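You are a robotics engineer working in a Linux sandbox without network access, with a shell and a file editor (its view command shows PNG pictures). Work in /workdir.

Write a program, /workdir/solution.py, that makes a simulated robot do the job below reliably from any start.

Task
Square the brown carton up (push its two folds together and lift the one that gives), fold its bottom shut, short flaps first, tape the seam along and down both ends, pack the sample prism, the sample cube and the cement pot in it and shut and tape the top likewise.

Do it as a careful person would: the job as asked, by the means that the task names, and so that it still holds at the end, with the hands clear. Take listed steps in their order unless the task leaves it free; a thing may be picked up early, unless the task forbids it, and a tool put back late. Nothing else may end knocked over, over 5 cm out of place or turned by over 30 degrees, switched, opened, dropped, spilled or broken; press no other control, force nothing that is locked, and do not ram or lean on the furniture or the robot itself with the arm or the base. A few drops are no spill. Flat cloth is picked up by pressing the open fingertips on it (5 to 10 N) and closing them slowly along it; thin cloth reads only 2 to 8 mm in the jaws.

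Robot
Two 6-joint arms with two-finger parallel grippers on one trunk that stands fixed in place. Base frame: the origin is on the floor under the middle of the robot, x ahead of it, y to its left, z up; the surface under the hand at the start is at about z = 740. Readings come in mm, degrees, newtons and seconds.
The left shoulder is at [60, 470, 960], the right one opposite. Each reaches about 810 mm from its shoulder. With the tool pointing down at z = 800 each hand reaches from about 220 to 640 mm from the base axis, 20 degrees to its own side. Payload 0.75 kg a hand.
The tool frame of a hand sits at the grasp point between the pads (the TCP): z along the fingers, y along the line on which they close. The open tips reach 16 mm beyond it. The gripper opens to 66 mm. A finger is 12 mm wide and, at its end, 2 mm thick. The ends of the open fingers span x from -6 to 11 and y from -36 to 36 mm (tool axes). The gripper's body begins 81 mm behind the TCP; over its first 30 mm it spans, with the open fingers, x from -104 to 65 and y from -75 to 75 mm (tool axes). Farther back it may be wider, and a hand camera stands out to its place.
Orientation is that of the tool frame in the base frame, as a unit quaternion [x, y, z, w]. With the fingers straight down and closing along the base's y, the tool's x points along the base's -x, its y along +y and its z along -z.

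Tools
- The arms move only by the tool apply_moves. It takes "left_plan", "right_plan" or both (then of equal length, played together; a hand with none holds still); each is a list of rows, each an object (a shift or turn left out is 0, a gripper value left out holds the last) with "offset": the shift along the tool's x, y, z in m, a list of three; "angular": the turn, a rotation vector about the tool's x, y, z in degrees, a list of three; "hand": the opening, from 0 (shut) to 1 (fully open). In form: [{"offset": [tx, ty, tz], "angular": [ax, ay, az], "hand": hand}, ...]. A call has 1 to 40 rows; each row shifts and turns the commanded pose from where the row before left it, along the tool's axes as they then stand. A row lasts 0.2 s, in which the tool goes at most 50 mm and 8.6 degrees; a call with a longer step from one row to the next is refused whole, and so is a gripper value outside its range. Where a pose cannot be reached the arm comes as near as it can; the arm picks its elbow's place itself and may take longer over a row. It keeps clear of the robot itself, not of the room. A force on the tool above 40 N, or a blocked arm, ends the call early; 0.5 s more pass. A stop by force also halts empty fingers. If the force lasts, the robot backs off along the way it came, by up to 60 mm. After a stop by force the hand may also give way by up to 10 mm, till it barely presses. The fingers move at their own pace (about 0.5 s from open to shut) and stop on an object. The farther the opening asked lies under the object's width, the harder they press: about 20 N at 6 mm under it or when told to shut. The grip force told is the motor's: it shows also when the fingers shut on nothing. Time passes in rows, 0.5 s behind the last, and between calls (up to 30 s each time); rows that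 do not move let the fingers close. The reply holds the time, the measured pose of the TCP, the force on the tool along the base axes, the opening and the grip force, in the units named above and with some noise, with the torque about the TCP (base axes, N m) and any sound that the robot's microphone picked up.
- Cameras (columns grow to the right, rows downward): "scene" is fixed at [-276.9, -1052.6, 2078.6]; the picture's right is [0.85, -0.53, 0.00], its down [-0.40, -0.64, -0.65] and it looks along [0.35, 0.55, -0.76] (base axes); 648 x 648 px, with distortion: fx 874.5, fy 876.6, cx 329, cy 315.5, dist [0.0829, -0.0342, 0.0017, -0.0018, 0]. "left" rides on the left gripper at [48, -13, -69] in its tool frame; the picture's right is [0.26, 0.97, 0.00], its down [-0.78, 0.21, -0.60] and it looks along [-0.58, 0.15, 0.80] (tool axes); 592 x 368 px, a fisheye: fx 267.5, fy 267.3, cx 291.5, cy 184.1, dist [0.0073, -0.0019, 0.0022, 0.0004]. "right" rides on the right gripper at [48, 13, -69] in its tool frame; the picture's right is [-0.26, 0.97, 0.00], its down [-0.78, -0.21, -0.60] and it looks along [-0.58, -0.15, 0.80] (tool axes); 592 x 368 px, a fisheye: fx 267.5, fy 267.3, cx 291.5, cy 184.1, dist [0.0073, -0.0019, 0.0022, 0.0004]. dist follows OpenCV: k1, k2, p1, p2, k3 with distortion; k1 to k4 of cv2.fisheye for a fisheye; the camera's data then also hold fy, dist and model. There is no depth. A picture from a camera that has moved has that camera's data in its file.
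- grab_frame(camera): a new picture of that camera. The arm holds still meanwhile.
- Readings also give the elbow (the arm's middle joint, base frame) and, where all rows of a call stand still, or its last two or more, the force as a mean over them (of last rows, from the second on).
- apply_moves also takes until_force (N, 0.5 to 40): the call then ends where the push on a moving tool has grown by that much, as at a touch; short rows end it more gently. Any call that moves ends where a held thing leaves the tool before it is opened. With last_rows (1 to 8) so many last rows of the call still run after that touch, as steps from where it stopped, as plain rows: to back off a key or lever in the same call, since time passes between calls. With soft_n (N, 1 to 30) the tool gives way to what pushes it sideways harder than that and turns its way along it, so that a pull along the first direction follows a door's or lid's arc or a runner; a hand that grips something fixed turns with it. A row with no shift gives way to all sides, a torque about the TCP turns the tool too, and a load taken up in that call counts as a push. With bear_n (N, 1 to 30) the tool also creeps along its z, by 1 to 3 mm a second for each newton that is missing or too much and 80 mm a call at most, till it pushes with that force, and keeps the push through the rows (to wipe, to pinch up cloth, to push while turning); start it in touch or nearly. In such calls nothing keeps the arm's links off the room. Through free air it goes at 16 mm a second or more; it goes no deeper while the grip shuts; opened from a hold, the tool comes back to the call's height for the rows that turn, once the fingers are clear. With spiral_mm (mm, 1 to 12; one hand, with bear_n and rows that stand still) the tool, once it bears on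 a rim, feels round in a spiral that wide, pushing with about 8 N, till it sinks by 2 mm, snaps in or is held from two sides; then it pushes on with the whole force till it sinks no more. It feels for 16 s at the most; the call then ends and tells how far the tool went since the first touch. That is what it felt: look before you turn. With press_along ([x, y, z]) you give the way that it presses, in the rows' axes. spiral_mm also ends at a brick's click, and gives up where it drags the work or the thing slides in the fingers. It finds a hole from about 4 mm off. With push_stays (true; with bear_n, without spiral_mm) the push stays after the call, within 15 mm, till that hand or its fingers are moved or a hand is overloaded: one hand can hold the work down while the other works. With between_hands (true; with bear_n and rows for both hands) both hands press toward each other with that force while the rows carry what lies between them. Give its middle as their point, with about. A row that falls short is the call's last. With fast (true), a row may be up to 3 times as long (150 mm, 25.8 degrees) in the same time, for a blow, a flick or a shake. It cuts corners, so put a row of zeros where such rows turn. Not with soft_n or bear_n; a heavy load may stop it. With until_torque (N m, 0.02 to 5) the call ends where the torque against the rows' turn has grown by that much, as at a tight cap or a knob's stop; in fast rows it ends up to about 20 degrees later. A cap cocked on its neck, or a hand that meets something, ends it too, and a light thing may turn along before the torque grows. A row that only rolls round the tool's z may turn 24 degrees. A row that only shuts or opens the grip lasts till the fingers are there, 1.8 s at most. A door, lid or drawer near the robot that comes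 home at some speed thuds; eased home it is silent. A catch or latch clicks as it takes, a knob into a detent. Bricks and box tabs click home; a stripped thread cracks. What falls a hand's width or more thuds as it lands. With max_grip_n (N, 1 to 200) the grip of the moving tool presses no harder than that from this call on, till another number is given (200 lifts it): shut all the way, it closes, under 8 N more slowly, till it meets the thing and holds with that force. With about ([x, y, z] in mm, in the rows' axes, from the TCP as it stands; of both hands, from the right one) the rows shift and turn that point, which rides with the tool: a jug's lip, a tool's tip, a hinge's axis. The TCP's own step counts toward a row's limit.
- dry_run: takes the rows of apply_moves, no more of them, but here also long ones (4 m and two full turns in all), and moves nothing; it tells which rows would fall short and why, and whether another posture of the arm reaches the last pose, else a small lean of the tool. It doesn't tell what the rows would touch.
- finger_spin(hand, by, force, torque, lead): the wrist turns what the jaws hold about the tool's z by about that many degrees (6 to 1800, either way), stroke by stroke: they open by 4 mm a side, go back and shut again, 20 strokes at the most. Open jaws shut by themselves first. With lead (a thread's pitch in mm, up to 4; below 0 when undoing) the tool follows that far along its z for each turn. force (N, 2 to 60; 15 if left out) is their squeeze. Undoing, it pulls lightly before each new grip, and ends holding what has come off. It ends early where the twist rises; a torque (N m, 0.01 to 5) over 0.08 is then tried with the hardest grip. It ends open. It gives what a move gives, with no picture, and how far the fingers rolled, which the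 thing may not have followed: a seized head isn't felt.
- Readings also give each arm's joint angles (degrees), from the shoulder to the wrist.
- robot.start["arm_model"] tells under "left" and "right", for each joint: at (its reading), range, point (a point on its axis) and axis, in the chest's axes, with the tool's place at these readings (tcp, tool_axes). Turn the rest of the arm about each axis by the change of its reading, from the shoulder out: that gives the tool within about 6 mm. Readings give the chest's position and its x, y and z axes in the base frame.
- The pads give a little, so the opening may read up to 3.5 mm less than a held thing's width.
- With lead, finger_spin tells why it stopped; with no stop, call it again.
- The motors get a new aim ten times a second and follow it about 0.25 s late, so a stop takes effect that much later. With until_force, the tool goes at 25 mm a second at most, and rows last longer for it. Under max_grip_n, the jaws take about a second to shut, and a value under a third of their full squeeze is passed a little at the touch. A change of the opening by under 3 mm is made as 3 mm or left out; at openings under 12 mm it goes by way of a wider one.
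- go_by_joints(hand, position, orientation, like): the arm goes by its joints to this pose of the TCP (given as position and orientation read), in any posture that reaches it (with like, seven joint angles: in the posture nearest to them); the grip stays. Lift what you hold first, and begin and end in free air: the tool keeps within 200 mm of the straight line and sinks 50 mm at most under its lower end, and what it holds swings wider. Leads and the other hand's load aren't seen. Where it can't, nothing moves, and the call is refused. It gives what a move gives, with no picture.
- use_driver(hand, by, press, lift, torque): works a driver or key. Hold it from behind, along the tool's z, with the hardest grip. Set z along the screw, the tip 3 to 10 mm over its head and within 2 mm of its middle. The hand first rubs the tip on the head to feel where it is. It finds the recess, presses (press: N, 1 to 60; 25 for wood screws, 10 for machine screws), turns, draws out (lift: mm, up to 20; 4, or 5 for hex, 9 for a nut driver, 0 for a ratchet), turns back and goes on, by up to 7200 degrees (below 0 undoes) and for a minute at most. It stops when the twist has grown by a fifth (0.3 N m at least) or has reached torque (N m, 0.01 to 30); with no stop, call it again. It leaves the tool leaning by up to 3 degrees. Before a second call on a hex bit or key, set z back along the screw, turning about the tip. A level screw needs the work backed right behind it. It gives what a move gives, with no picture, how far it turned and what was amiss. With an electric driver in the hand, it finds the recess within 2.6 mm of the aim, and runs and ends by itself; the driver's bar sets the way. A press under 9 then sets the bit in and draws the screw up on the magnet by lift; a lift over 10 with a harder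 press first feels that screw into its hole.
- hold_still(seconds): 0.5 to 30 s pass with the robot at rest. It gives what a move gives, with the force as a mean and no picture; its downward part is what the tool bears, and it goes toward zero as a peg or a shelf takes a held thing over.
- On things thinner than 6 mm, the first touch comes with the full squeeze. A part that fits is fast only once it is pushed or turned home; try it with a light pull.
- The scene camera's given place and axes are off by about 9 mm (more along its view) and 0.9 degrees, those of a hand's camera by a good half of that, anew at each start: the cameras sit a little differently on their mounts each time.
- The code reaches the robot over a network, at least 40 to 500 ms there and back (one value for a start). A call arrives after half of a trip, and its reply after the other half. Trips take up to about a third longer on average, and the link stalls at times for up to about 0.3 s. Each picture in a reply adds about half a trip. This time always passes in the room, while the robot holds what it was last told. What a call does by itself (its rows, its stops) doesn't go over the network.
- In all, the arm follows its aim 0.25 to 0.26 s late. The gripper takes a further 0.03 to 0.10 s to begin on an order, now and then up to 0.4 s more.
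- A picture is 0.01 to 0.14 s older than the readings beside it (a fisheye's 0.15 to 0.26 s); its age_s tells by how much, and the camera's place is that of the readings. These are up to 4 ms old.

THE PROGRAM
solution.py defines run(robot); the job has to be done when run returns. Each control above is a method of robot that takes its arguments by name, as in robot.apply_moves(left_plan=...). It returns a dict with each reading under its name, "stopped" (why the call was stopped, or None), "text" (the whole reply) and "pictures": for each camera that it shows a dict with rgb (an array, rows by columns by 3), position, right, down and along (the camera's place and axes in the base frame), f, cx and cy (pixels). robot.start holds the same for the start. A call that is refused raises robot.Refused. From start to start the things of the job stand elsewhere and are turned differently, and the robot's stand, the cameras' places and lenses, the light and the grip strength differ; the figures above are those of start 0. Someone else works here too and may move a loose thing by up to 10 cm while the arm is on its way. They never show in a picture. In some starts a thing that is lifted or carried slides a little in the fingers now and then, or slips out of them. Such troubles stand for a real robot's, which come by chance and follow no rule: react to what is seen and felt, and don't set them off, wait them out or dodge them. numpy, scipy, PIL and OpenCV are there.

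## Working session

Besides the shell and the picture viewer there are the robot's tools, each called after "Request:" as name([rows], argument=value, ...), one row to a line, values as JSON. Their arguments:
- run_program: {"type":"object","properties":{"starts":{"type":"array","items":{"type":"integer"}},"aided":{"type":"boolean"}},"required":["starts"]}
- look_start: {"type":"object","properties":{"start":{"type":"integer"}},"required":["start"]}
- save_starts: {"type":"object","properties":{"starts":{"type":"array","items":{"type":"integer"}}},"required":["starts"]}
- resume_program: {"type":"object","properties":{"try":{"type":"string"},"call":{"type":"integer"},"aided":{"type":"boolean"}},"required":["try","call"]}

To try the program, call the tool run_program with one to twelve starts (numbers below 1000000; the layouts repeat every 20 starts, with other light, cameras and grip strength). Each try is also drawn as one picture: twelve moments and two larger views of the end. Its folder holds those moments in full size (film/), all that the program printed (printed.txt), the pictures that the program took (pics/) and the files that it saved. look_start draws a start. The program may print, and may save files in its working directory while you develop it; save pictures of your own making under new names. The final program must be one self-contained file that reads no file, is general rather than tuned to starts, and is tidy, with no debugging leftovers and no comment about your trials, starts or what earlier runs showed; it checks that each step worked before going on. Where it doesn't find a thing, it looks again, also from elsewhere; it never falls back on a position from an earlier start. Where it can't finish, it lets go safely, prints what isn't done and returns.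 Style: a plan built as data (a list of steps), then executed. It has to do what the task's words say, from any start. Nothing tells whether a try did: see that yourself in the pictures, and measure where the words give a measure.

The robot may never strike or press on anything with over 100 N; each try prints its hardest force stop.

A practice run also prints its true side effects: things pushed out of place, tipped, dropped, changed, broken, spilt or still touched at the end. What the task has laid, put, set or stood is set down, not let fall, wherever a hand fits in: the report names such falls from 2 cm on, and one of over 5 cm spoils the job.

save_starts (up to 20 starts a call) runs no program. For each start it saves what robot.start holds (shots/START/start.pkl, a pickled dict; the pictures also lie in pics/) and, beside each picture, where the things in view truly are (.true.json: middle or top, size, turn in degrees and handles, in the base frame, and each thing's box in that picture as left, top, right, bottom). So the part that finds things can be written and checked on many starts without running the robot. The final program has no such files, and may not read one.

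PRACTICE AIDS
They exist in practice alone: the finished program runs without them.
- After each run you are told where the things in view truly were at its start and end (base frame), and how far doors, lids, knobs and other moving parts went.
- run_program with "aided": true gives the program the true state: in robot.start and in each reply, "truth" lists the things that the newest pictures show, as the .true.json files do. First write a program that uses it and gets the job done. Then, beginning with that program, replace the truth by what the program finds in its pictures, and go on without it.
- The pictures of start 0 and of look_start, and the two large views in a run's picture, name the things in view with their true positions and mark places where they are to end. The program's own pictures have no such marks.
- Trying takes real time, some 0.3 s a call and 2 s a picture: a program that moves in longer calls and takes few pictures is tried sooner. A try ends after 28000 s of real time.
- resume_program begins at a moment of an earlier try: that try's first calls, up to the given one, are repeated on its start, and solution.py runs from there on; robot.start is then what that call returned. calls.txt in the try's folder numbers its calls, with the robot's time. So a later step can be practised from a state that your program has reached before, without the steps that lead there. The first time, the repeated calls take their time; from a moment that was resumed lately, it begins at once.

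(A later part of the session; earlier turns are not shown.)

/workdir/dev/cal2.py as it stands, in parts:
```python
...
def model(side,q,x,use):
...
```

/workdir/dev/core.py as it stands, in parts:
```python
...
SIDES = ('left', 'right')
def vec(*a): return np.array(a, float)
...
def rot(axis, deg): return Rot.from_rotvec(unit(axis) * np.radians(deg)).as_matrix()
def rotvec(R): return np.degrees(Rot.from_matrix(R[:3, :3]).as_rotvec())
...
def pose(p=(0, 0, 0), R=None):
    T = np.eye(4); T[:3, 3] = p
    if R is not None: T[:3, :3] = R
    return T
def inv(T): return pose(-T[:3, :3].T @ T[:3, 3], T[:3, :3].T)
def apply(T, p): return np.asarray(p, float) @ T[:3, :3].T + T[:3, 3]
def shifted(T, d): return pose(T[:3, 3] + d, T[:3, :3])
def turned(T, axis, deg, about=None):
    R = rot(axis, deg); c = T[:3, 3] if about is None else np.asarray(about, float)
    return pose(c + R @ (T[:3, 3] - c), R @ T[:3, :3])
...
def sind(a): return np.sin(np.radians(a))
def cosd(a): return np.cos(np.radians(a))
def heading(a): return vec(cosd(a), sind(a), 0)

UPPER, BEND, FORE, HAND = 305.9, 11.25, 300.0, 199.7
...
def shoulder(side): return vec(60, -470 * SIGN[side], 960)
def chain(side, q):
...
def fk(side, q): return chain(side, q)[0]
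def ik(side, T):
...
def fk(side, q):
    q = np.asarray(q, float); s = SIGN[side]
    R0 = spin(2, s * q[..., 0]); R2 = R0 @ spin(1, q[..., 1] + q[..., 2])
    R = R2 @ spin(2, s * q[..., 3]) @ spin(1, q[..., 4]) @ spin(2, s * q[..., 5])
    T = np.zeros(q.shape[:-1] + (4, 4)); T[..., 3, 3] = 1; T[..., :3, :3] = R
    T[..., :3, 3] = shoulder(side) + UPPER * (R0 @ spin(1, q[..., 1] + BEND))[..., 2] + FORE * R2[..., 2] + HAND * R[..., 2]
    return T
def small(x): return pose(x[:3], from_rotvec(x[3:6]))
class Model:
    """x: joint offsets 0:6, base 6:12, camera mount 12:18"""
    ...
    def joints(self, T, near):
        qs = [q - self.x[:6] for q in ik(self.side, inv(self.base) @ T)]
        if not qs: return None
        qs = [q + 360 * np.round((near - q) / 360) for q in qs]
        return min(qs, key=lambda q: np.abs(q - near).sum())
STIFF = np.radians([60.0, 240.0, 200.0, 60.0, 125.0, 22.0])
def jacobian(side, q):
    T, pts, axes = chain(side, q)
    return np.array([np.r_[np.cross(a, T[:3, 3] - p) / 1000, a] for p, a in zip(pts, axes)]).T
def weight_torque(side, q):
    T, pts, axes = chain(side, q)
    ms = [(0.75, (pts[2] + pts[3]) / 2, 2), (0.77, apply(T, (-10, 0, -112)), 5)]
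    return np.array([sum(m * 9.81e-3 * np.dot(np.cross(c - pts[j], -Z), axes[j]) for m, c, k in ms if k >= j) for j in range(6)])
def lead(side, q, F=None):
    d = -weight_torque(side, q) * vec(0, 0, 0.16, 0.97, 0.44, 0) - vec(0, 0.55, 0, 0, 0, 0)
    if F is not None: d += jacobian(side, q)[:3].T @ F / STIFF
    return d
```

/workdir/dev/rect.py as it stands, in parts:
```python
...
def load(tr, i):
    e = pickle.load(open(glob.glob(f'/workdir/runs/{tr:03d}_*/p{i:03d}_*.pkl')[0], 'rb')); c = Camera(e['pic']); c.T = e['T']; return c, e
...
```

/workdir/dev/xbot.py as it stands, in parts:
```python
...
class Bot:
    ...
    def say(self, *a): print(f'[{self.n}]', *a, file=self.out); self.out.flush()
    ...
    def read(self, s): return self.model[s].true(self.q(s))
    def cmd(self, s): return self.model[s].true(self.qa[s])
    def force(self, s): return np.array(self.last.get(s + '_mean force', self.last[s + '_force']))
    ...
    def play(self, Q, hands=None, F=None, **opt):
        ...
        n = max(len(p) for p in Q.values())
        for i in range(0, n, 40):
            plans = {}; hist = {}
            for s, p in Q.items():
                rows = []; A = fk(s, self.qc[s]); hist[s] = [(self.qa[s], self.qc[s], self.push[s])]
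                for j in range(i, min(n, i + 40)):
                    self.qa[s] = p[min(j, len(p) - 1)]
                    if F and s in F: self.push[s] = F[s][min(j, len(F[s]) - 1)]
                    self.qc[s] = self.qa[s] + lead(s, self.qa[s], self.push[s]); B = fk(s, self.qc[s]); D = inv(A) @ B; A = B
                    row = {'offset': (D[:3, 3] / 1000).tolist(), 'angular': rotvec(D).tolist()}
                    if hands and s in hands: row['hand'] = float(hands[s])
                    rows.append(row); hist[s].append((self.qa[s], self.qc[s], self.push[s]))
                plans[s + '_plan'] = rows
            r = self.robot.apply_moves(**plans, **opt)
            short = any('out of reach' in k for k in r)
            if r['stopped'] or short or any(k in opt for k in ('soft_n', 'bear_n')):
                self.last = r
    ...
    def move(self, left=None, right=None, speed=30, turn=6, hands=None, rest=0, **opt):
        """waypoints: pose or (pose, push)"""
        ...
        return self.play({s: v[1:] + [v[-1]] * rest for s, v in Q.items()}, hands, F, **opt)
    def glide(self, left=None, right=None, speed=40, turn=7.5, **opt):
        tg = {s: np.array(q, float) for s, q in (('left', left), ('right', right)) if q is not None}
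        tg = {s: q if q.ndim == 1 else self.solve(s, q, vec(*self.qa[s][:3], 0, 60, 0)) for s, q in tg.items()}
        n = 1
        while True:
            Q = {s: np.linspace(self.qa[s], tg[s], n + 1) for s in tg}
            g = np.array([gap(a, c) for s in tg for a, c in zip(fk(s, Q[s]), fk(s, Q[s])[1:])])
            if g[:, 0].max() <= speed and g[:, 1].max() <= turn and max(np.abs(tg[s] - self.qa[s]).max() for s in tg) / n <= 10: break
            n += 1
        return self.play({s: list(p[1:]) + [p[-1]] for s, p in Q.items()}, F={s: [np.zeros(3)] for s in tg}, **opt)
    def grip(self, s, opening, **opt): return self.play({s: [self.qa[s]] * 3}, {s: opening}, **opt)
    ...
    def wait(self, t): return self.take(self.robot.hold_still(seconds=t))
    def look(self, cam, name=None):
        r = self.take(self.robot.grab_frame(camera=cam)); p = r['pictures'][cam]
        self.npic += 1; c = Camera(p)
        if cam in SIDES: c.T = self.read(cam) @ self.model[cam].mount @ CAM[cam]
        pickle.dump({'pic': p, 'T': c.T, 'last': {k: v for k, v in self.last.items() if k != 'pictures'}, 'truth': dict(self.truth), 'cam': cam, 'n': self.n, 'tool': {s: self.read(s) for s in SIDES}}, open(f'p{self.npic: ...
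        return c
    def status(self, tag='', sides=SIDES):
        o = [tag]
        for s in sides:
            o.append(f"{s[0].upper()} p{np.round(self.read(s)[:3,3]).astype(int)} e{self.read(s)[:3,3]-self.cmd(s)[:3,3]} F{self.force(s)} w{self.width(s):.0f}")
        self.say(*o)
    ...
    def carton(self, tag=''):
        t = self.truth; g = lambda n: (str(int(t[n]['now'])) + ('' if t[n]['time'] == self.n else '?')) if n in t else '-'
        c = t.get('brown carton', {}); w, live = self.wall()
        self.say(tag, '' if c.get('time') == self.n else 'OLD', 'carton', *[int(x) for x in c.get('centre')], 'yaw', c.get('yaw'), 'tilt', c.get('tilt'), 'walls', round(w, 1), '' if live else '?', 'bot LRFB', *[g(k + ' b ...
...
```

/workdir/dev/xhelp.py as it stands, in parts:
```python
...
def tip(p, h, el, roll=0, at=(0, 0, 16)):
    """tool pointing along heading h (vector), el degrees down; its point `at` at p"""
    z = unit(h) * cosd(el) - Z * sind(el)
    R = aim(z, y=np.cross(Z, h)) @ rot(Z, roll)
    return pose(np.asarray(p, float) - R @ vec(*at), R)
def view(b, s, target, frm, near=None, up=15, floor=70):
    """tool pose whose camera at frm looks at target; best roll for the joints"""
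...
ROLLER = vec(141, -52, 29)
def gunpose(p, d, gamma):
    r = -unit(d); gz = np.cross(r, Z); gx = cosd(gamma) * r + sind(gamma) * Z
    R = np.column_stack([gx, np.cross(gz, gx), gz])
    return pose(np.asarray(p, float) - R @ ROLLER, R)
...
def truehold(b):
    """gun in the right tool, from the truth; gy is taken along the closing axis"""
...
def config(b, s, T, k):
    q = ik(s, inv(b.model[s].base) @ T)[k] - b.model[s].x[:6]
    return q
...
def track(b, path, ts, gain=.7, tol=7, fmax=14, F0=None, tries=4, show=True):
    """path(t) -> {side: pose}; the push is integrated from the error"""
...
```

```bash
cd /workdir; cat > tmp/sag2.py <<'EOF'
exec(open('/workdir/dev/core.py').read())
import glob
np.set_printoptions(precision=3)
D = []
for d in sorted(glob.glob('/workdir/runs/037_*')):
    log = pickle.load(open(d + '/log.pkl', 'rb'))
    for s in SIDES:
        qc = np.array([e['qc'][s] for e in log]); q = np.array([np.delete(e['r'][s + '_joint angles'], 2) for e in log])
        idx = [i for i in range(4, len(log)) if np.abs(qc[i] - qc[i-1]).max() < 1e-6 and np.abs(qc[i-1] - qc[i-2]).min() > 1e-6]
        D.append((s, qc[idx], q[idx], np.array([np.sign(qc[i] - qc[i-2]) for i in idx]), np.array([weight_torque(s, qc[i]) for i in idx]), qc[2], q[2], q[0]))
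        print(s, 'after joints', q[2] - qc[2])
def res(x, mode):
    out = []
    for k, (s, qc, q, S, W, c0, m0, _) in enumerate(D):
        T0 = fk(s, c0); M = Model(s)
        E = {0: np.eye(4), 1: fk(s, m0) @ inv(T0), 2: T0 @ small(x[18+6*k:24+6*k] * vec(1,1,1,.2,.2,.2)) @ inv(T0)}[mode]
        c = np.array([M.joints(E @ fk(s, a), a) if ik(s, E @ fk(s, a)) else a for a in qc])
        out.append(q - c - (x[:6] * W - S * (x[6:12] + x[12:18] * np.abs(W))))
    return np.concatenate(out)
for mode in (0, 1, 2):
    r = least_squares(lambda x: np.r_[res(x, mode).ravel(), x * 1e-3], np.zeros(42 if mode == 2 else 18), loss='soft_l1', f_scale=.3, max_nfev=8, diff_step=None)
    print(mode, 'rms', np.sqrt((res(r.x, mode)**2).mean(0))); print(r.x.reshape(-1, 6))
EOF
timeout 500 python3 tmp/sag2.py
```

```text
left after joints [0.1 2.  0.  0.  0.2 0.1]
right after joints [ 0.   1.5  0.  -0.1  0.   0. ]
left after joints [ 0.1  1.6  0.1 -0.1  0.1  0. ]
right after joints [-0.1  1.7  0.   0.   0.   0. ]Traceback (most recent call last):
  File "/workdir/tmp/sag2.py", line 21, in <module>
    r = least_squares(lambda x: np.r_[res(x, mode).ravel(), x * 1e-3], np.zeros(42 if mode == 2 else 18), loss='soft_l1', f_scale=.3, max_nfev=8, diff_step=None)
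    return func(*args, **kwargs)
    vector_fun = VectorFunction(
        fun_wrapped,
    ...<6 lines>...
        workers=workers
    )
    self._update_fun()
    ~~~~~~~~~~~~~~~~^^
    self.f = self.fun_wrapped(xp_copy(self.x))
             ~~~~~~~~~~~~~~~~^^^^^^^^^^^^^^^^^
    return np.atleast_1d(self.fun(x))
                         ~~~~~~~~^^^
    return self.f(x, *self.args, **self.kwargs)
           ~~~~~~^^^^^^^^^^^^^^^^^^^^^^^^^^^^^^
  File "/workdir/tmp/sag2.py", line 21, in <lambda>
    r = least_squares(lambda x: np.r_[res(x, mode).ravel(), x * 1e-3], np.zeros(42 if mode == 2 else 18), loss='soft_l1', f_scale=.3, max_nfev=8, diff_step=None)
                                      ~~~^^^^^^^^^
  File "/workdir/tmp/sag2.py", line 16, in res
    E = {0: np.eye(4), 1: fk(s, m0) @ inv(T0), 2: T0 @ small(x[18+6*k:24+6*k] * vec(1,1,1,.2,.2,.2)) @ inv(T0)}[mode]
                                                             ~~~~~~~~~~~~~~~~~^~~~~~~~~~~~~~~~~~~~~
ValueError: operands could not be broadcast together with shapes (0,) (6,) 
```

```bash
cd /workdir; sed -i 's/x\[18+6\*k:24+6\*k\] \* vec/np.r_[x, np.zeros(24)][18+6*k:24+6*k] * vec/' tmp/sag2.py; timeout 500 python3 tmp/sag2.py | tail -n +5
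```

```text
0 rms [0.187 0.199 0.312 0.234 0.247 0.328]
[[ 0.     0.187  0.099  0.693  0.25   2.924]
 [ 0.128  0.166  0.149  0.128  0.131  0.18 ]
 [-0.     0.088  0.054  0.049  0.286 -0.075]]
1 rms [0.922 0.542 0.323 1.479 0.708 1.092]
[[ 0.    -0.052  0.1    2.268  0.049  0.936]
 [-0.012 -0.169  0.27  -0.009  0.136  0.224]
 [-0.     0.103  0.013 -0.414  0.742 -2.579]]
2 rms [0.144 0.178 0.272 0.204 0.203 0.278]
[[ 0.     0.172  0.128  0.661  0.266  1.648]
 [ 0.111  0.058  0.151  0.113  0.155  0.174]
 [-0.     0.109  0.059  0.099  0.187 -0.062]
 [ 0.214  0.16   1.738 -0.472  0.564  0.101]
 [-0.672 -0.922 -1.163  0.194 -0.111  0.152]
 [-0.728  0.218  0.985 -0.274  1.089 -0.189]
 [-0.894 -0.717 -0.682  0.262  0.208  0.242]]
```

```bash
cd /workdir; python3 - <<'EOF'
s = open('dev/core.py').read()
s = s[:s.index('def lead(')] + '''SAG = vec(0, 0.18, 0.11, 0.68, 0.26, 2.0)
def lead(side, q, F=None, way=None):
    W = weight_torque(side, q); tau = np.zeros(6) if F is None else jacobian(side, q)[:3].T @ F
    d = tau / STIFF - W * SAG
    if way is not None: d += way * (vec(.12, .12, .15, .13, .14, .18) + vec(0, .097, .056, 0, .25, 0) * np.abs(W - tau))
    return d
'''
open('dev/core.py','w').write(s)
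s = open('dev/xbot.py').read()
s = s.replace("""                    self.qc[s] = self.qa[s] + lead(s, self.qa[s], self.push[s]); B""", """                    qd = self.qa[s] + lead(s, self.qa[s], self.push[s]); w, q0 = self.mem.get('way' + s, (np.zeros(6), qd))
                    w = np.clip(w + np.clip((qd - q0) / .3, -.7, .7), -1, 1); self.mem['way' + s] = (w, qd)
                    self.qc[s] = self.qa[s] + lead(s, self.qa[s], self.push[s], .85 * w); B""")
s = s.replace("speed=40, turn=7.5", "speed=36, turn=7")
open('dev/xbot.py','w').write(s)
EOF
cat > dev/x25.py <<'EOF'
START = 14
def main(b):
    c = vec(367, -106.5, 881.5); a = heading(-88); n = heading(2)
    def pt(o, phi, rho, al): return c + al*a + 85*o + 55.5*Z + rho * (cosd(phi)*Z - sind(phi)*o) + 5 * (cosd(phi)*o + sind(phi)*Z)
    L = lambda p: tip(p, heading(-42), 45, roll=90, at=(2.5, 0, 16)); R = lambda p: tip(p, heading(110), 50, roll=0, at=(0, 0, 16))
    l = lambda phi, rho=66: L(pt(-n, phi, rho, 70)); r = lambda phi, rho=60: R(pt(n, phi, rho, 95))
    b.move(**{s: shifted(b.cmd(s), 40*Z) for s in SIDES})
    b.glide(left=config(b, 'left', shifted(l(0), -50*n + 80*Z), 0), right=config(b, 'right', shifted(r(0), 50*n + 70*Z + 60*a), 0))
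    b.look('scene')
    path = lambda phi: {'left': l(phi), 'right': r(phi)}
    track(b, path, [-15], tol=3, tries=1)
    track(b, path, [0, 8, 16, 24, 32, 40, 50, 60, 70, 80, 88], show=False, gain=.5); b.carton()
    b.move(right=(r(90), -9*Z), left=(l(88), -4*Z), rest=1); b.status(); b.carton()
    b.move(left=(l(84, 66), -3*Z), speed=5); b.move(left=(l(85, 96), -3*Z), speed=5, rest=1); b.status(); b.carton()
    b.move(left=(l(90, 96), -12*Z), speed=5, rest=2); b.status('press'); b.carton()
    b.move(right=shifted(r(90), 30*Z), speed=8); b.move(right=shifted(r(90), 100*Z + 100*a)); b.look('scene'); b.status('alone'); b.carton()
    G = pose((414, -606, 740), rot(Z, 10)); gx = G[:3, 0]
    T = tip(apply(G, (-76, -17, 39)), gx, 90, at=(2, 0, 0))
    b.glide(right=shifted(T, 200*Z)); b.grip('right', 1); b.move(right=T, rest=2); b.status('at', ['right'])
    b.grip('right', 0, max_grip_n=12); b.wait(1); b.look('scene')
    b.mem['hold'] = inv(b.read('right')) @ G
    b.move(right=(shifted(T, 270*Z), 4*Z), speed=10, rest=2)
    b.move(right=(turned(b.cmd('right'), G[:3, 1], -8), 4*Z), speed=10, turn=2, rest=4)
    b.grip('right', 0, max_grip_n=200); b.wait(1); b.look('right'); truehold(b); b.status()
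EOF
dev/go x25.py 33 78
```

```text
runs/033_start14 call 78
Traceback (most recent call last):
  File "<string>", line 270, in run
  File "<string>", line 350, in main
  File "<string>", line 324, in config
IndexError: list index out of range
```

```bash
cd /workdir; python3 - <<'EOF'
s = open('dev/x25.py').read()
s = s.replace("L = lambda p: tip(p, heading(-42), 45, roll=90", "L = lambda p, el: tip(p, heading(-42), el, roll=90").replace("L(pt(-n, phi, rho, 70))", "L(pt(-n, phi, rho, 70), 33 + max(phi, 0) / 90 * 12)")
s = s.replace("shifted(l(0), -50*n + 80*Z), 0)", "shifted(l(0), -50*n + 70*Z - 60*a), 0)").replace("    b.look('scene')\n    path", "    b.move(left=shifted(l(0), -50*n + 20*Z)); b.look('scene')\n    path")
open('dev/x25.py','w').write(s)
EOF
dev/go x25.py 33 78
```

```text
runs/033_start14 call 78
```

Request:
resume_program(try="runs/033_start14", call=78, aided=true)

```text
start 14: the program ran to its end; ended at 180 s after 46 calls; force stops 0; side effects: sp carton back bottom is still touched; sp carton front bottom is still touched; sp gun is still touched; picture: runs/038_start14/film.png
truly, at the start (base frame, mm): brown carton middle [400.0, -165.0, 742.0], turned -90.0 degrees; sample prism middle [536.0, 168.0, 760.0], turned -50.0 degrees; brown carton inside top [350.0, -165.0, 828.0], turned -90.0 degrees; sample cube middle [318.0, 72.0, 765.0], turned -53.0 degrees; cement pot middle [417.0, 162.0, 763.0], turned 175.0 degrees; brown carton back wall middle [400.0, -335.0, 752.0], turned to 178.0 degrees (shut 90.0, open 0.0); brown carton right wall middle [400.0, -370.0, 745.0], turned to 2.0 degrees (shut 90.0, open 0.0); brown carton back top flap middle [499.0, -335.0, 752.0], turned to 0.0 degrees (shut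 90.0, open 0.0); brown carton back bottom flap middle [301.0, -335.0, 752.0], turned to 0.0 degrees (shut 90.0, open 0.0); brown carton right top flap middle [495.0, -370.0, 745.0], turned to -0.0 degrees (shut 90.0, open 0.0); brown carton right bottom flap middle [305.0, -370.0, 745.0], turned to -0.0 degrees (shut 90.0, open 0.0); brown carton left wall middle [400.0, -130.0, 749.0], turned to 2.0 degrees (shut 90.0, open 0.0); brown carton front top flap middle [499.0, -165.0, 742.0], turned to 0.0 degrees (shut 90.0, open 0.0); brown carton front bottom flap middle [301.0, -165.0, 742.0], turned to 0.0 degrees (shut 90.0, open 0.0); brown carton left top flap middle [495.0, -130.0, 749.0], turned to 0.0 degrees (shut 90.0, open 0.0); brown carton left bottom flap middle [305.0, -130.0, 749.0], turned to 0.0 degrees (shut 90.0, open 0.0)
truly, at the end (base frame, mm): brown carton middle [296.0, -77.0, 881.0], turned -99.0 degrees; sample prism middle [536.0, 168.0, 760.0], turned -50.0 degrees; brown carton inside top [382.0, -91.0, 931.0], turned -99.0 degrees; sample cube middle [310.0, 71.0, 765.0], turned -59.0 degrees; brown carton right bottom flap middle [371.0, -172.0, 931.0], turned to 93.3 degrees (shut 90.0, open 0.0); brown carton right wall middle [363.0, -214.0, 881.0], turned to 87.7 degrees (shut 90.0, open 0.0); brown carton front bottom flap middle [339.0, -84.0, 937.0], turned to 90.3 degrees (shut 90.0, open 0.0); brown carton back bottom flap middle [424.0, -104.0, 937.0], turned to 90.4 degrees (shut 90.0, open 0.0); blue tape gun middle [359.0, -618.0, 958.0], turned 8.0 degrees; brown carton back wall middle [467.0, -110.0, 881.0], turned to 92.3 degrees (shut 90.0, open 0.0); brown carton left bottom flap middle [392.0, -16.0, 931.0],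 turned to 92.7 degrees (shut 90.0, open 0.0); brown carton right top flap middle [363.0, -214.0, 786.0], turned to -0.0 degrees (shut 90.0, open 0.0); brown carton front top flap middle [295.0, -77.0, 783.0], turned to -1.1 degrees (shut 90.0, open 0.0); brown carton back top flap middle [464.0, -110.0, 783.0], turned to 2.9 degrees (shut 90.0, open 0.0); brown carton left wall middle [400.0, 27.0, 881.0], turned to 87.7 degrees (shut 90.0, open 0.0); brown carton left top flap middle [400.0, 26.0, 787.0], turned to 1.0 degrees (shut 90.0, open 0.0)
truly, parts that move: brown carton back wall turns from 90 (shut) to 0 (open) degrees: 178 at the start, 91 to 178 on the way, 92.3 at the end; brown carton right wall turns from 90 (shut) to 0 (open) degrees: 2 at the start, 2 to 89 on the way, 87.7 at the end; brown carton back top flap turns from 90 (shut) to 0 (open) degrees: 0 at the start, -0.4 to 2.9 on the way, 2.9 at the end; brown carton back bottom flap turns from 90 (shut) to 0 (open) degrees: 0 at the start, -1.4 to 90.4 on the way, 90.4 at the end; brown carton right top flap turns from 90 (shut) to 0 (open) degrees: -0 at the start, -0 to -0 on the way, -0 at the end; brown carton right bottom flap turns from 90 (shut) to 0 (open) degrees: -0 at the start, -0 to 93.5 on the way, 93.3 at the end; brown carton left wall turns from 90 (shut) to 0 (open) degrees: 2 at the start, 2 to 89 on the way, 87.7 at the end; brown carton front top flap turns from 90 (shut) to 0 (open) degrees: 0 at the start, -1.1 to 2.8 on the way, -1.1 at the end
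```

```bash
cd /workdir; dev/lg | cut -c1-170 | sed 's/carton //; s/tilt 90 //'; python3 dev/show.py 38 c4 x0.65
```

```text
[83] -15 L e[ 0.6 -0.3  1.8] F[0. 0. 0.] R e[ 1.2 -1.7 -1.2] F[0. 0. 0.]
[83]   280 -109 881 yaw -88.0 walls 89.0  bot LRFB 92 93 -1 -1 top 0 0 1 0
[106]   290 -80 884 yaw -99.0 walls 87.7  bot LRFB 92 93 85 90 top 1 0 2 0
[107]  L p[ 344 -168  954] e[ 4.   3.3 -1.4] F[-1.   7.6  3.7] w0 R p[ 398 -209  959] e[-0.3  0.8  4.2] F[ 0.4  0.  12.4] w0
[107]   291 -79 883 yaw -99.0 walls 87.7  bot LRFB 92 93 87 90 top 1 0 1 0
[109]  L p[ 355 -176  960] e[-14.   -5.3  -1.6] F[-4.4  7.8  1.4] w0 R p[ 400 -209  959] e[1.2 0.8 4.5] F[ 1.4  1.6 13.2] w0
[109]   292 -79 883 yaw -99.0 walls 87.8  bot LRFB 92 93 84 90 top 1 0 1 0
[110] press L p[ 357 -174  950] e[-13.6  -4.1  -3.1] F[-4.1  5.8 12.7] w0 R p[ 400 -209  959] e[1.  1.7 4.6] F[ 2.2  1.8 12.5] w0
[110]   292 -78 882 yaw -99.0 walls 87.7  bot LRFB 92 93 90 90 top 1 0 1 0
[113] alone L p[ 360 -173  950] e[-10.6  -3.1  -3. ] F[-2.8  2.6 12.7] w0 R p[ 403 -310 1053] e[ 0.7 -0.  -1.7] F[ 0.7 -0.2 -2.4] w0
[113]   295 -77 881 yaw -99.0 walls 87.7  bot LRFB 92 93 90 90 top 1 0 0 2
[116] at R p[ 344 -638  780] e[-0.1 -2.7  1.5] F[ 0.6 -0.5  1.4] w66
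[124] hold: handle at [-0.2 -0.1 -0.2] pivot -3.5 in plane -0.3 roller [ 395.5 -664.9  820. ] F [ 4.3 -2.4 -2.4] 
[124]  L p[ 360 -173  950] e[-10.6  -3.   -3.7] F[-1.9  1.  12.9] w0 R p[ 344 -637 1049] e[-0.3 -1.3 -0.2] F[ 4.3 -2.4 -2.4] w22
```

View /workdir/tmp/s.png

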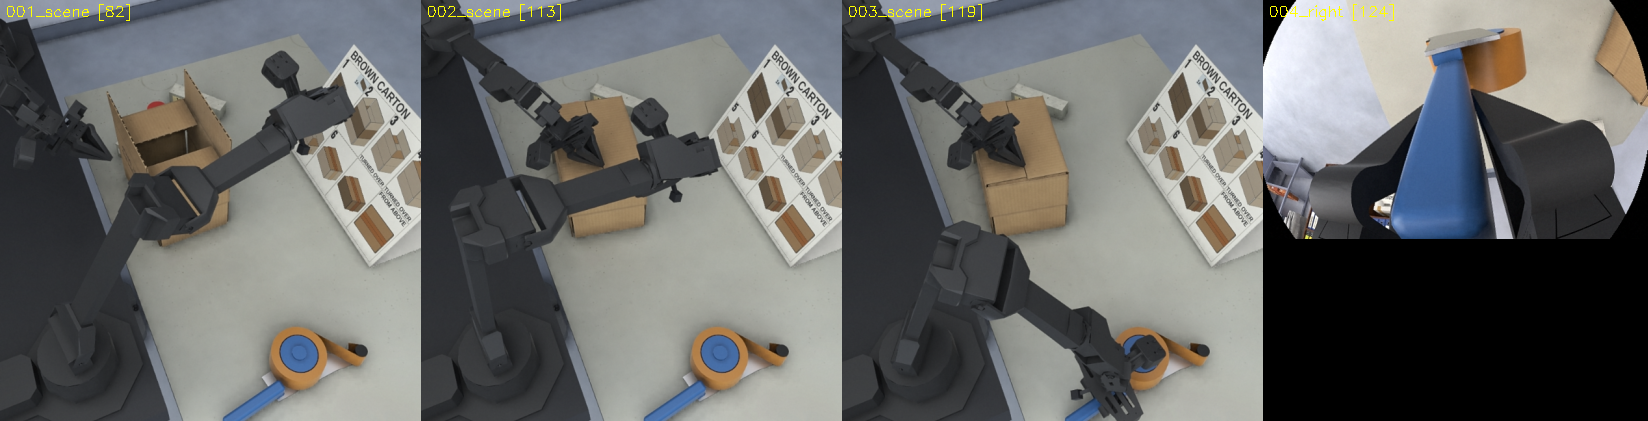

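```bash
cd /workdir; cat > dev/x26.py <<'EOF'
START = 14
def main(b):
    c = vec(381.5, -93.5, 881.5); a = heading(-99)
    def W(al, z, g):
        while True:
            T = gunpose(c + al*a + z*Z, a, g) @ inv(b.mem['hold'])
            if np.linalg.norm(T[:3, 3] - HAND * T[:3, 2] - apply(b.model['right'].base, shoulder('right'))) < 598: return T
            g += 1
    gam = lambda: round(np.degrees(np.arcsin((b.read('right') @ b.mem['hold'])[2, 0])))
    def st(tag):
        truehold(b) if 0 else None
        G = b.read('right') @ b.mem['hold']; p = apply(G, ROLLER) - c
        b.say(tag, 'roller a,n,z', vec(p @ a, p @ np.cross(Z, a), p[2]), 'gamma', gam(), 'F', b.force('right')); b.carton()
    b.move(right=(shifted(b.cmd('right'), 150*Z), 4*Z), speed=20)
    b.glide(right=W(60, 200, -45)); b.move(right=[(W(-60, 170, -42), 4*Z), (W(-150, 100, -40), 4*Z)], speed=20, turn=4, rest=2); b.look('scene'); truehold(b)
    b.move(right=[(W(-148, z, -66), 4*Z) for z in (70, 55, 40, 28)], speed=10, turn=3, rest=2); truehold(b); st('off'); b.look('right'); b.look('left')
    for al, z, g, F in ((-136, 28, -66, 0*a), (-136, 28, -66, 5*a), (-136, 45, -57, 5*a), (-136, 60, -54, 5*a), (-132, 69, -52, 4*a - 3*Z), (-124, 72, -50, 2*a - 6*Z), (-100, 72, -55, 2*a - 8*Z), (-60, 72, -65, 2*a - 8*Z)):
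        b.move(right=(W(al, z, g), F + 4*Z), speed=6, turn=3, rest=2); truehold(b); st((al, z))
        if z == 45 or al in (-124, -60): b.look('left'); b.look('scene')
EOF
dev/go x26.py 38 124; grep gamma tmp/log.txt | cut -c1-80
```

```text
runs/038_start14 call 124
Traceback (most recent call last):
  File "<string>", line 270, in run
  File "<string>", line 357, in main
  File "<string>", line 226, in glide
  File "<string>", line 170, in solve
RuntimeError: right cannot reach [ 359.2 -296.5 1246.4] z [-1.   0.2  0. ] q [ 18.3  41.   30.4 119.1 150.   79.6]
```

```bash
cd /workdir; sed -i 's/^    gam = lambda/    truehold(b)\n    gam = lambda/' dev/x26.py; dev/go x26.py 38 124; grep gamma tmp/log.txt | cut -c1-80
```

```text
runs/038_start14 call 124
[129] off roller a,n,z [-150.7    0.3   26.3] gamma -62 F [-1.1  1.2 -0.1]
[132] (-136, 28) roller a,n,z [-138.5    0.3   27.4] gamma -64 F [-1.1  1.2 -0.1
[133] (-136, 28) roller a,n,z [-127.5   14.    31.1] gamma -64 F [-1.1  1.2 -0.1
[134] (-136, 45) roller a,n,z [-129.    14.5   60.5] gamma -56 F [-1.1  1.2 -0.1
[137] (-136, 60) roller a,n,z [-128.9   14.2   75.2] gamma -53 F [-1.1  1.2 -0.1
[138] (-132, 69) roller a,n,z [-124.7   10.8   75.6] gamma -52 F [-1.1  1.2 -0.1
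[139] (-124, 72) roller a,n,z [-118.1    4.9   70.1] gamma -50 F [-1.1  1.2 -0.1
[142] (-100, 72) roller a,n,z [-92.7   3.3  59.5] gamma -56 F [-1.1  1.2 -0.1]
[143] (-60, 72) roller a,n,z [-53.1   3.3  61.4] gamma -66 F [-1.1  1.2 -0.1]
```

```bash
cd /workdir; python3 - <<'EOF'
s = open('dev/core.py').read()
s = s[:s.index('def lead(')] + '''AT = {s: np.zeros(3) for s in SIDES}; LOAD = {s: (0, np.zeros(3)) for s in SIDES}
def lever(side, q, at):
    T, pts, axes = chain(side, q)
    return np.cross(axes, apply(T, at) - np.array(pts)) / 1000
def lead(side, q, F=None, way=None):
    W = weight_torque(side, q); tau = np.zeros(6) if F is None else lever(side, q, AT[side]) @ F
    tau = tau + lever(side, q, LOAD[side][1]) @ Z * LOAD[side][0]
    d = tau / STIFF - W * SAG
    if way is not None: d += way * (vec(.12, .12, .15, .13, .14, .18) + vec(0, .097, .056, 0, .25, 0) * np.abs(W - tau))
    return d
'''
open('dev/core.py','w').write(s)
s = open('dev/x26.py').read()
s = s.replace(", 4*Z)", ", 0*Z)").replace("F + 4*Z", "F").replace("    gam = lambda", "    AT['right'] = apply(b.mem['hold'], ROLLER); LOAD['right'] = (4, apply(b.mem['hold'], (15, -5, 22))); b.push['right'] = 0*Z\n    gam = lambda")
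open('dev/x26.py','w').write(s)
EOF
dev/go x26.py 38 124
```

```text
runs/038_start14 call 124
```

Request:
resume_program(try="runs/038_start14", call=124, aided=true)

```text
start 14: the program ran to its end; ended at 207 s after 21 calls; force stops 0; side effects: sp carton back bottom is still touched; sp carton front bottom is still touched; sp gun is still touched; picture: runs/039_start14/film.png
truly, at the start (base frame, mm): brown carton middle [400.0, -165.0, 742.0], turned -90.0 degrees; sample prism middle [536.0, 168.0, 760.0], turned -50.0 degrees; brown carton inside top [350.0, -165.0, 828.0], turned -90.0 degrees; sample cube middle [318.0, 72.0, 765.0], turned -53.0 degrees; cement pot middle [417.0, 162.0, 763.0], turned 175.0 degrees; brown carton back wall middle [400.0, -335.0, 752.0], turned to 178.0 degrees (shut 90.0, open 0.0); brown carton right wall middle [400.0, -370.0, 745.0], turned to 2.0 degrees (shut 90.0, open 0.0); brown carton back top flap middle [499.0, -335.0, 752.0], turned to 0.0 degrees (shut 90.0, open 0.0); brown carton back bottom flap middle [301.0, -335.0, 752.0], turned to 0.0 degrees (shut 90.0, open 0.0); brown carton right top flap middle [495.0, -370.0, 745.0], turned to -0.0 degrees (shut 90.0, open 0.0); brown carton right bottom flap middle [305.0, -370.0, 745.0], turned to -0.0 degrees (shut 90.0, open 0.0); brown carton left wall middle [400.0, -130.0, 749.0], turned to 2.0 degrees (shut 90.0, open 0.0); brown carton front top flap middle [499.0, -165.0, 742.0], turned to 0.0 degrees (shut 90.0, open 0.0); brown carton front bottom flap middle [301.0, -165.0, 742.0], turned to 0.0 degrees (shut 90.0, open 0.0); brown carton left top flap middle [495.0, -130.0, 749.0], turned to 0.0 degrees (shut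 90.0, open 0.0); brown carton left bottom flap middle [305.0, -130.0, 749.0], turned to 0.0 degrees (shut 90.0, open 0.0)
truly, at the end (base frame, mm): brown carton middle [296.0, -78.0, 881.0], turned -99.0 degrees; sample prism middle [536.0, 168.0, 760.0], turned -50.0 degrees; brown carton inside top [382.0, -91.0, 931.0], turned -99.0 degrees; sample cube middle [310.0, 71.0, 765.0], turned -59.0 degrees; cement pot middle [417.0, 162.0, 763.0], turned 175.0 degrees; brown carton right bottom flap middle [371.0, -172.0, 931.0], turned to 93.3 degrees (shut 90.0, open 0.0); brown carton right wall middle [363.0, -214.0, 881.0], turned to 87.7 degrees (shut 90.0, open 0.0); brown carton front bottom flap middle [339.0, -84.0, 937.0], turned to 90.3 degrees (shut 90.0, open 0.0); brown carton back bottom flap middle [424.0, -104.0, 937.0], turned to 90.4 degrees (shut 90.0, open 0.0); blue tape gun middle [389.0, -52.0, 1099.0], turned 81.0 degrees; brown carton back wall middle [467.0, -110.0, 881.0], turned to 92.3 degrees (shut 90.0, open 0.0); brown carton left bottom flap middle [392.0, -16.0, 931.0], turned to 92.7 degrees (shut 90.0, open 0.0); brown carton right top flap middle [363.0, -214.0, 786.0], turned to -0.0 degrees (shut 90.0, open 0.0); brown carton front top flap middle [295.0, -77.0, 783.0], turned to -1.1 degrees (shut 90.0, open 0.0); brown carton back top flap middle [465.0, -110.0, 783.0], turned to 2.9 degrees (shut 90.0, open 0.0)
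truly, parts that move: brown carton back wall turns from 90 (shut) to 0 (open) degrees: 178 at the start, 91 to 178 on the way, 92.3 at the end; brown carton right wall turns from 90 (shut) to 0 (open) degrees: 2 at the start, 2 to 89 on the way, 87.7 at the end; brown carton back top flap turns from 90 (shut) to 0 (open) degrees: 0 at the start, -0.4 to 2.9 on the way, 2.9 at the end; brown carton back bottom flap turns from 90 (shut) to 0 (open) degrees: 0 at the start, -1.4 to 90.4 on the way, 90.4 at the end; brown carton right top flap turns from 90 (shut) to 0 (open) degrees: -0 at the start, -0 to -0 on the way, -0 at the end; brown carton right bottom flap turns from 90 (shut) to 0 (open) degrees: -0 at the start, -0 to 93.5 on the way, 93.3 at the end; brown carton left wall turns from 90 (shut) to 0 (open) degrees: 2 at the start, 2 to 89 on the way, 87.7 at the end; brown carton front top flap turns from 90 (shut) to 0 (open) degrees: 0 at the start, -1.1 to 2.8 on the way, -1.1 at the end
```

```bash
cd /workdir; dev/lg | cut -c1-170 | sed 's/carton //; s/tilt 90 //; s/top 0.*//; s/hold: handle at \[[^]]*\]//; s/ F \[[^]]*\] $//'; python3 dev/show.py 39 c3 x0.9
```

```text
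[124]  pivot -3.5 in plane -0.3 roller [ 395.5 -664.9  820. ]
[128]  pivot -3.9 in plane -0.7 roller [406.5  52.7 981.7]
[129]  pivot -3.9 in plane 0.2 roller [405.2  53.3 912.6]
[129] off roller a,n,z [-148.7    0.4   31.1] gamma -61 F [-0.3 -0.9 -2.9]
[129]   296 -77 881 yaw -99.0 walls 87.7  bot LRFB 92 93 90 90 top 1 0 -1 2
[132]  pivot -4.0 in plane 0.6 roller [401.5  45.1 905.1]
[132] (-136, 28) roller a,n,z [-140.    -1.9   23.6] gamma -62 F [ 8.  11.1  0.1]
[132]   296 -77 881 yaw -99.0 walls 87.7  bot LRFB 92 93 90 90 top 1? 0 -1 2
[133]  pivot -4.4 in plane 2.3 roller [402.8  38.1 905.8]
[133] (-136, 28) roller a,n,z [-133.3    0.5   24.3] gamma -63 F [ 4.9 10.5 -1.8]
[133]   296 -77 881 yaw -99.0 walls 87.7  bot LRFB 92 93 90 90 top 1? 0 -1 2
[134]  pivot -4.3 in plane 3.0 roller [410.5  30.9 920.8]
[134] (-136, 45) roller a,n,z [-127.4    9.2   39.3] gamma -58 F [6.7 8.6 0.4]
[134]   296 -77 881 yaw -99.0 walls 87.7  bot LRFB 92 93 90 90 top 1? 0 -1 2
[137]  pivot -4.0 in plane 2.1 roller [410.4  30.1 934.8]
[137] (-136, 60) roller a,n,z [-126.6    9.2   53.3] gamma -55 F [6.6 8.  0.1]
[137]   296 -77 881 yaw -99.0 walls 87.7  bot LRFB 92 93 90 90 top 1? 0 -1 2
[138]  pivot -3.9 in plane 2.3 roller [407.6  27.1 939.9]
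[138] (-132, 69) roller a,n,z [-123.2    6.9   58.4] gamma -53 F [6.2 7.2 0.7]
[138]   296 -77 881 yaw -99.0 walls 87.7  bot LRFB 92 93 90 90 top 1? 0 -1 2
[139]   ! {'heard': 'rip'}
[139]  pivot -4.5 in plane 2.9 roller [401.5  26.9 939.4]
[139] (-124, 72) roller a,n,z [-122.     0.9   57.9] gamma -51 F [6.4 8.7 0.8]
[139]   296 -78 881 yaw -99.0 walls 87.7  bot LRFB 92 93 90 90 top 1? 0 -1 2
[142]  pivot -5.2 in plane 4.8 roller [398.2  -1.3 946.9]
[142] (-100, 72) roller a,n,z [-93.7   2.1  65.4] gamma -56 F [-3.  -2.  -0.9]
[142]   296 -78 881 yaw -99.0 walls 87.7  bot LRFB 92 93 90 90 top 1? 0 -1 2
[143]   ! {'heard': 'rip'}
[143]  pivot -5.1 in plane 4.9 roller [390.  -40.7 949.1]
[143] (-60, 72) roller a,n,z [-53.5   0.2  67.6] gamma -65 F [-3.9 -3.1 -0.9]
[143]   296 -78 881 yaw -99.0 walls 87.7  bot LRFB 92 93 90 90 top 1? 0 -1 2
```

View /workdir/tmp/s.png

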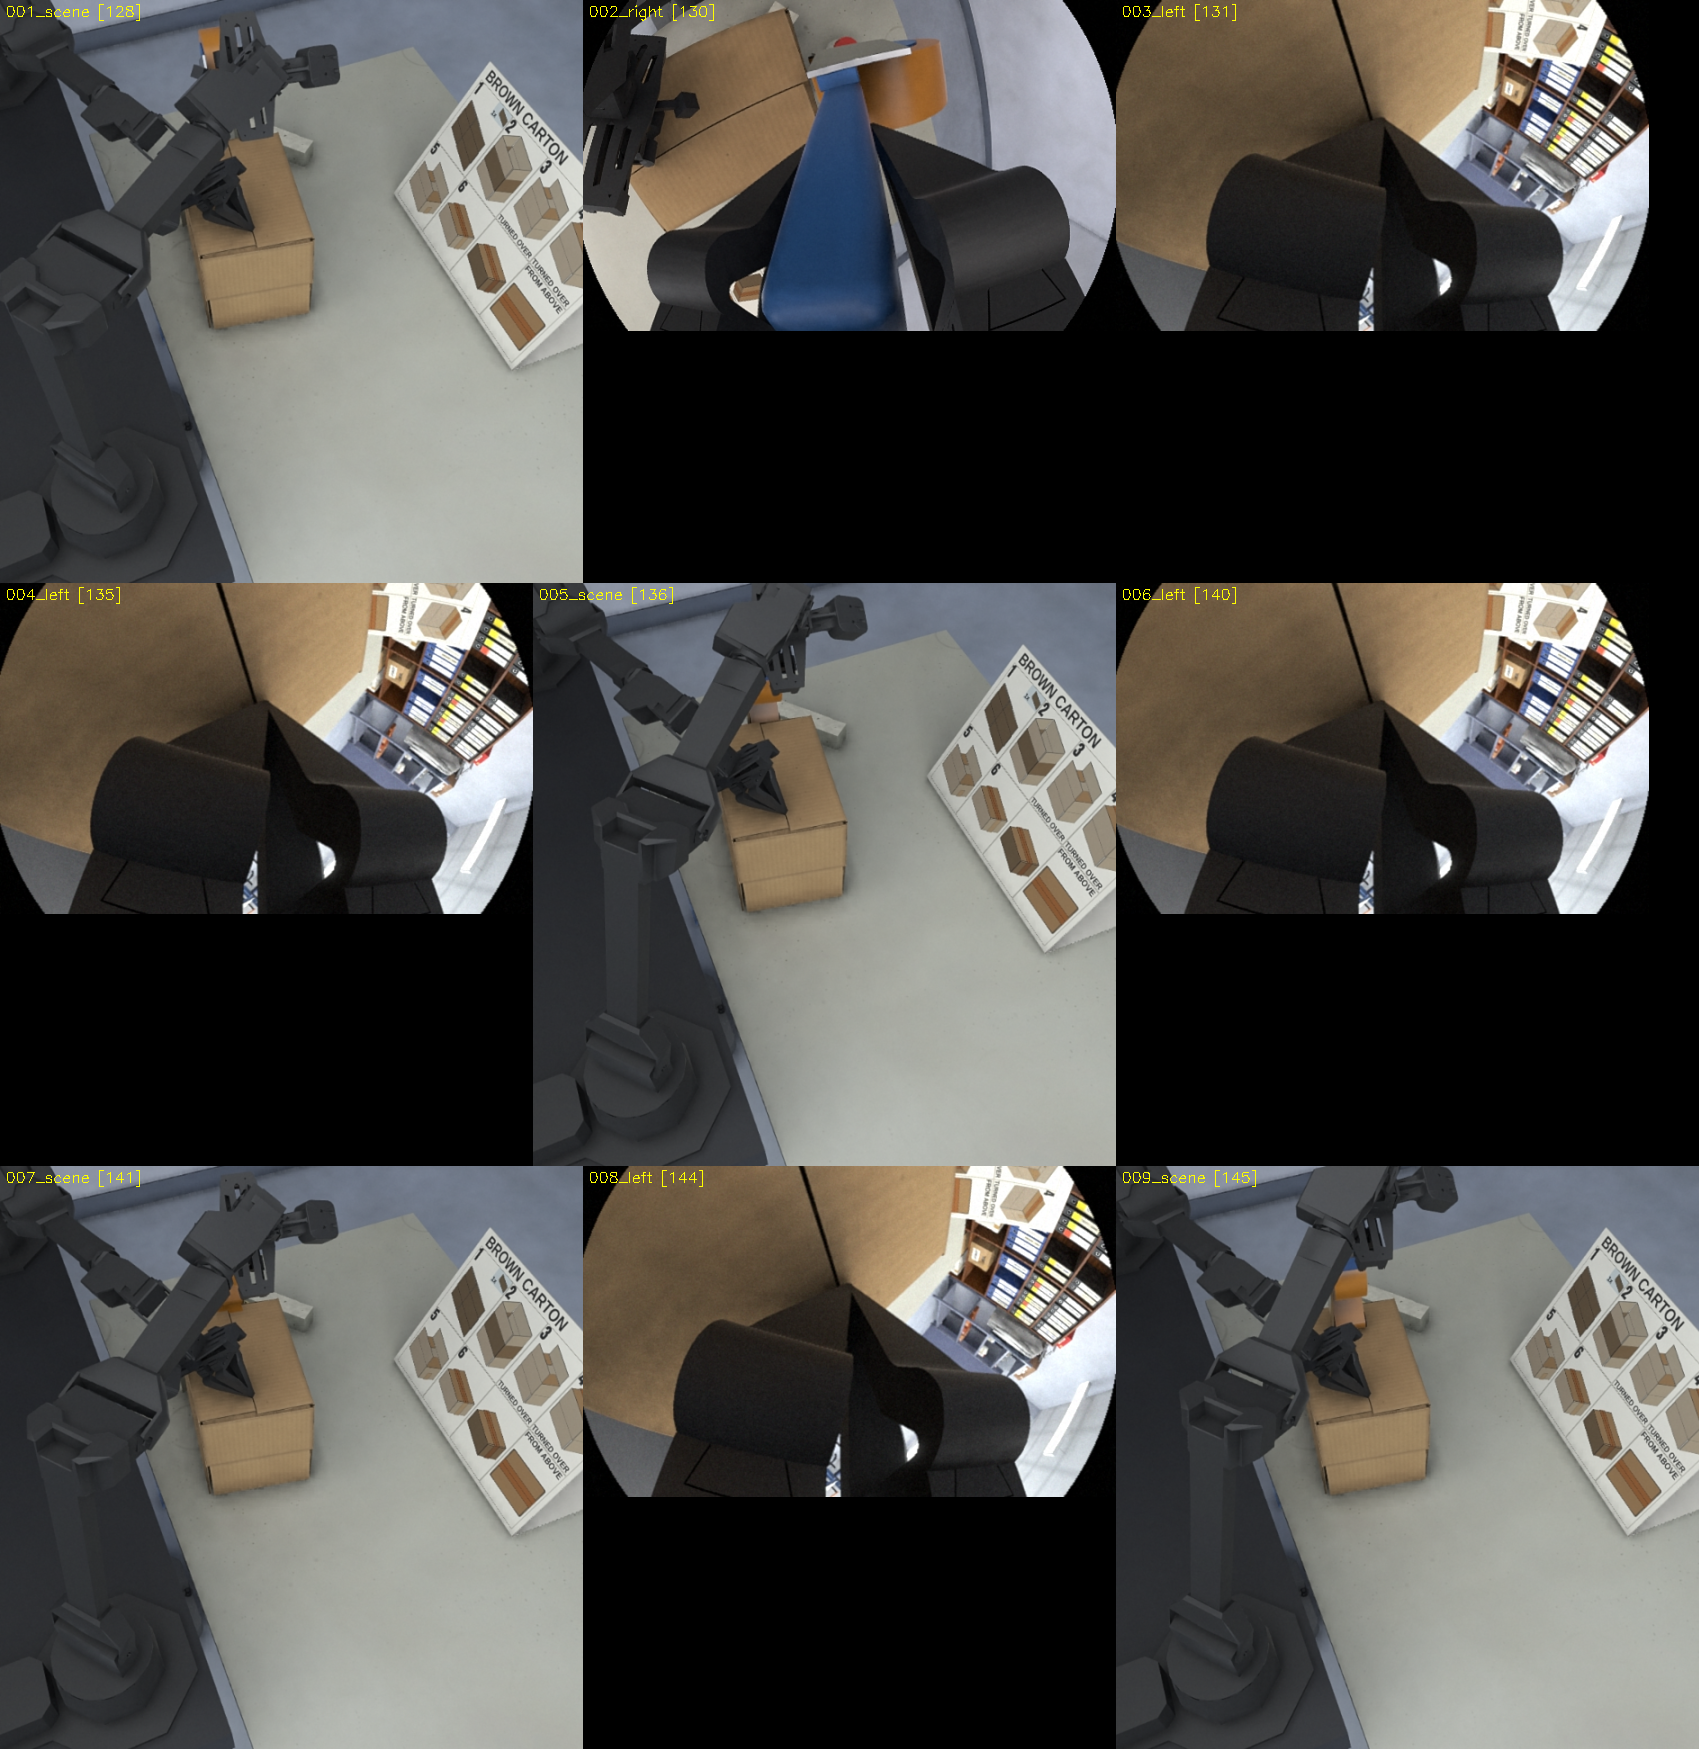

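```bash
cd /workdir; cat >> dev/xhelp.py <<'EOF'
def gunkit(b, c, a):
    truehold(b); H = b.mem['hold']
    AT['right'] = apply(H, ROLLER); LOAD['right'] = (4, apply(H, (15, -5, 22)))
    def W(al, z, g, n=0):
        while True:
            T = gunpose(c + al*a + z*Z + n * np.cross(Z, a), a, g) @ inv(H)
            if np.linalg.norm(T[:3, 3] - HAND * T[:3, 2] - apply(b.model['right'].base, shoulder('right'))) < 598: return T
            g += 1
    def st(tag):
        say = b.say; b.say = lambda *x: None; truehold(b); b.say = say
        G = b.read('right') @ b.mem['hold']; p = apply(G, ROLLER) - c; t = b.truth['brown carton']; D = rotvec(inv(H) @ b.mem['hold'])
        b.say(tag, 'roller', vec(p @ a, p @ np.cross(Z, a), p[2]), 'gamma', round(np.degrees(np.arctan2(G[2, 0], -G[:3, 0] @ a))), 'slip', D, 'F', b.force('right'), 'box', [int(x) for x in t['centre']], t['yaw'], [int(b.truth[k + ' bottom flap']['now']) for k in ('front', 'back')])
    return W, st
EOF
cat > dev/x27.py <<'EOF'
START = 14
def main(b):
    c = vec(381.5, -93.5, 881.5); a = heading(-99)
    W, st = gunkit(b, c, a)
    b.move(left=shifted(b.cmd('left'), 25*Z), speed=6); st('left off'); b.move(left=shifted(b.cmd('left'), vec(-110, 90, 40)))
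    b.glide(left=view(b, 'left', c + 60*Z - 60*a, vec(300, 190, 1080), up=12)); b.look('left'); b.look('scene'); st('')
    for al, z, g, F in ((-20, 68, -65, 1*a - 8*Z), (40, 68, -65, 1*a - 8*Z), (100, 68, -60, 1*a - 8*Z)):
        b.move(right=(W(al, z, g), F), speed=6, turn=3, rest=2); st((al, z))
    b.look('left'); b.look('scene'); b.look('right')
EOF
dev/go x27.py 39 145
```

```text
runs/039_start14 call 145
Traceback (most recent call last):
  File "<string>", line 275, in run
  File "<string>", line 365, in main
  File "<string>", line 224, in move
  File "<string>", line 175, in solve
RuntimeError: left cannot reach [ 370.4 -170.4  974.7] z [ 0.5 -0.5 -0.7] q None
```

```bash
cd /workdir; sed -i "s/shifted(b.cmd('left'), 25\*Z)/shifted(b.cmd('left'), vec(-12, 12, 25))/" dev/x27.py; dev/go x27.py 39 145
```

```text
runs/039_start14 call 145
```

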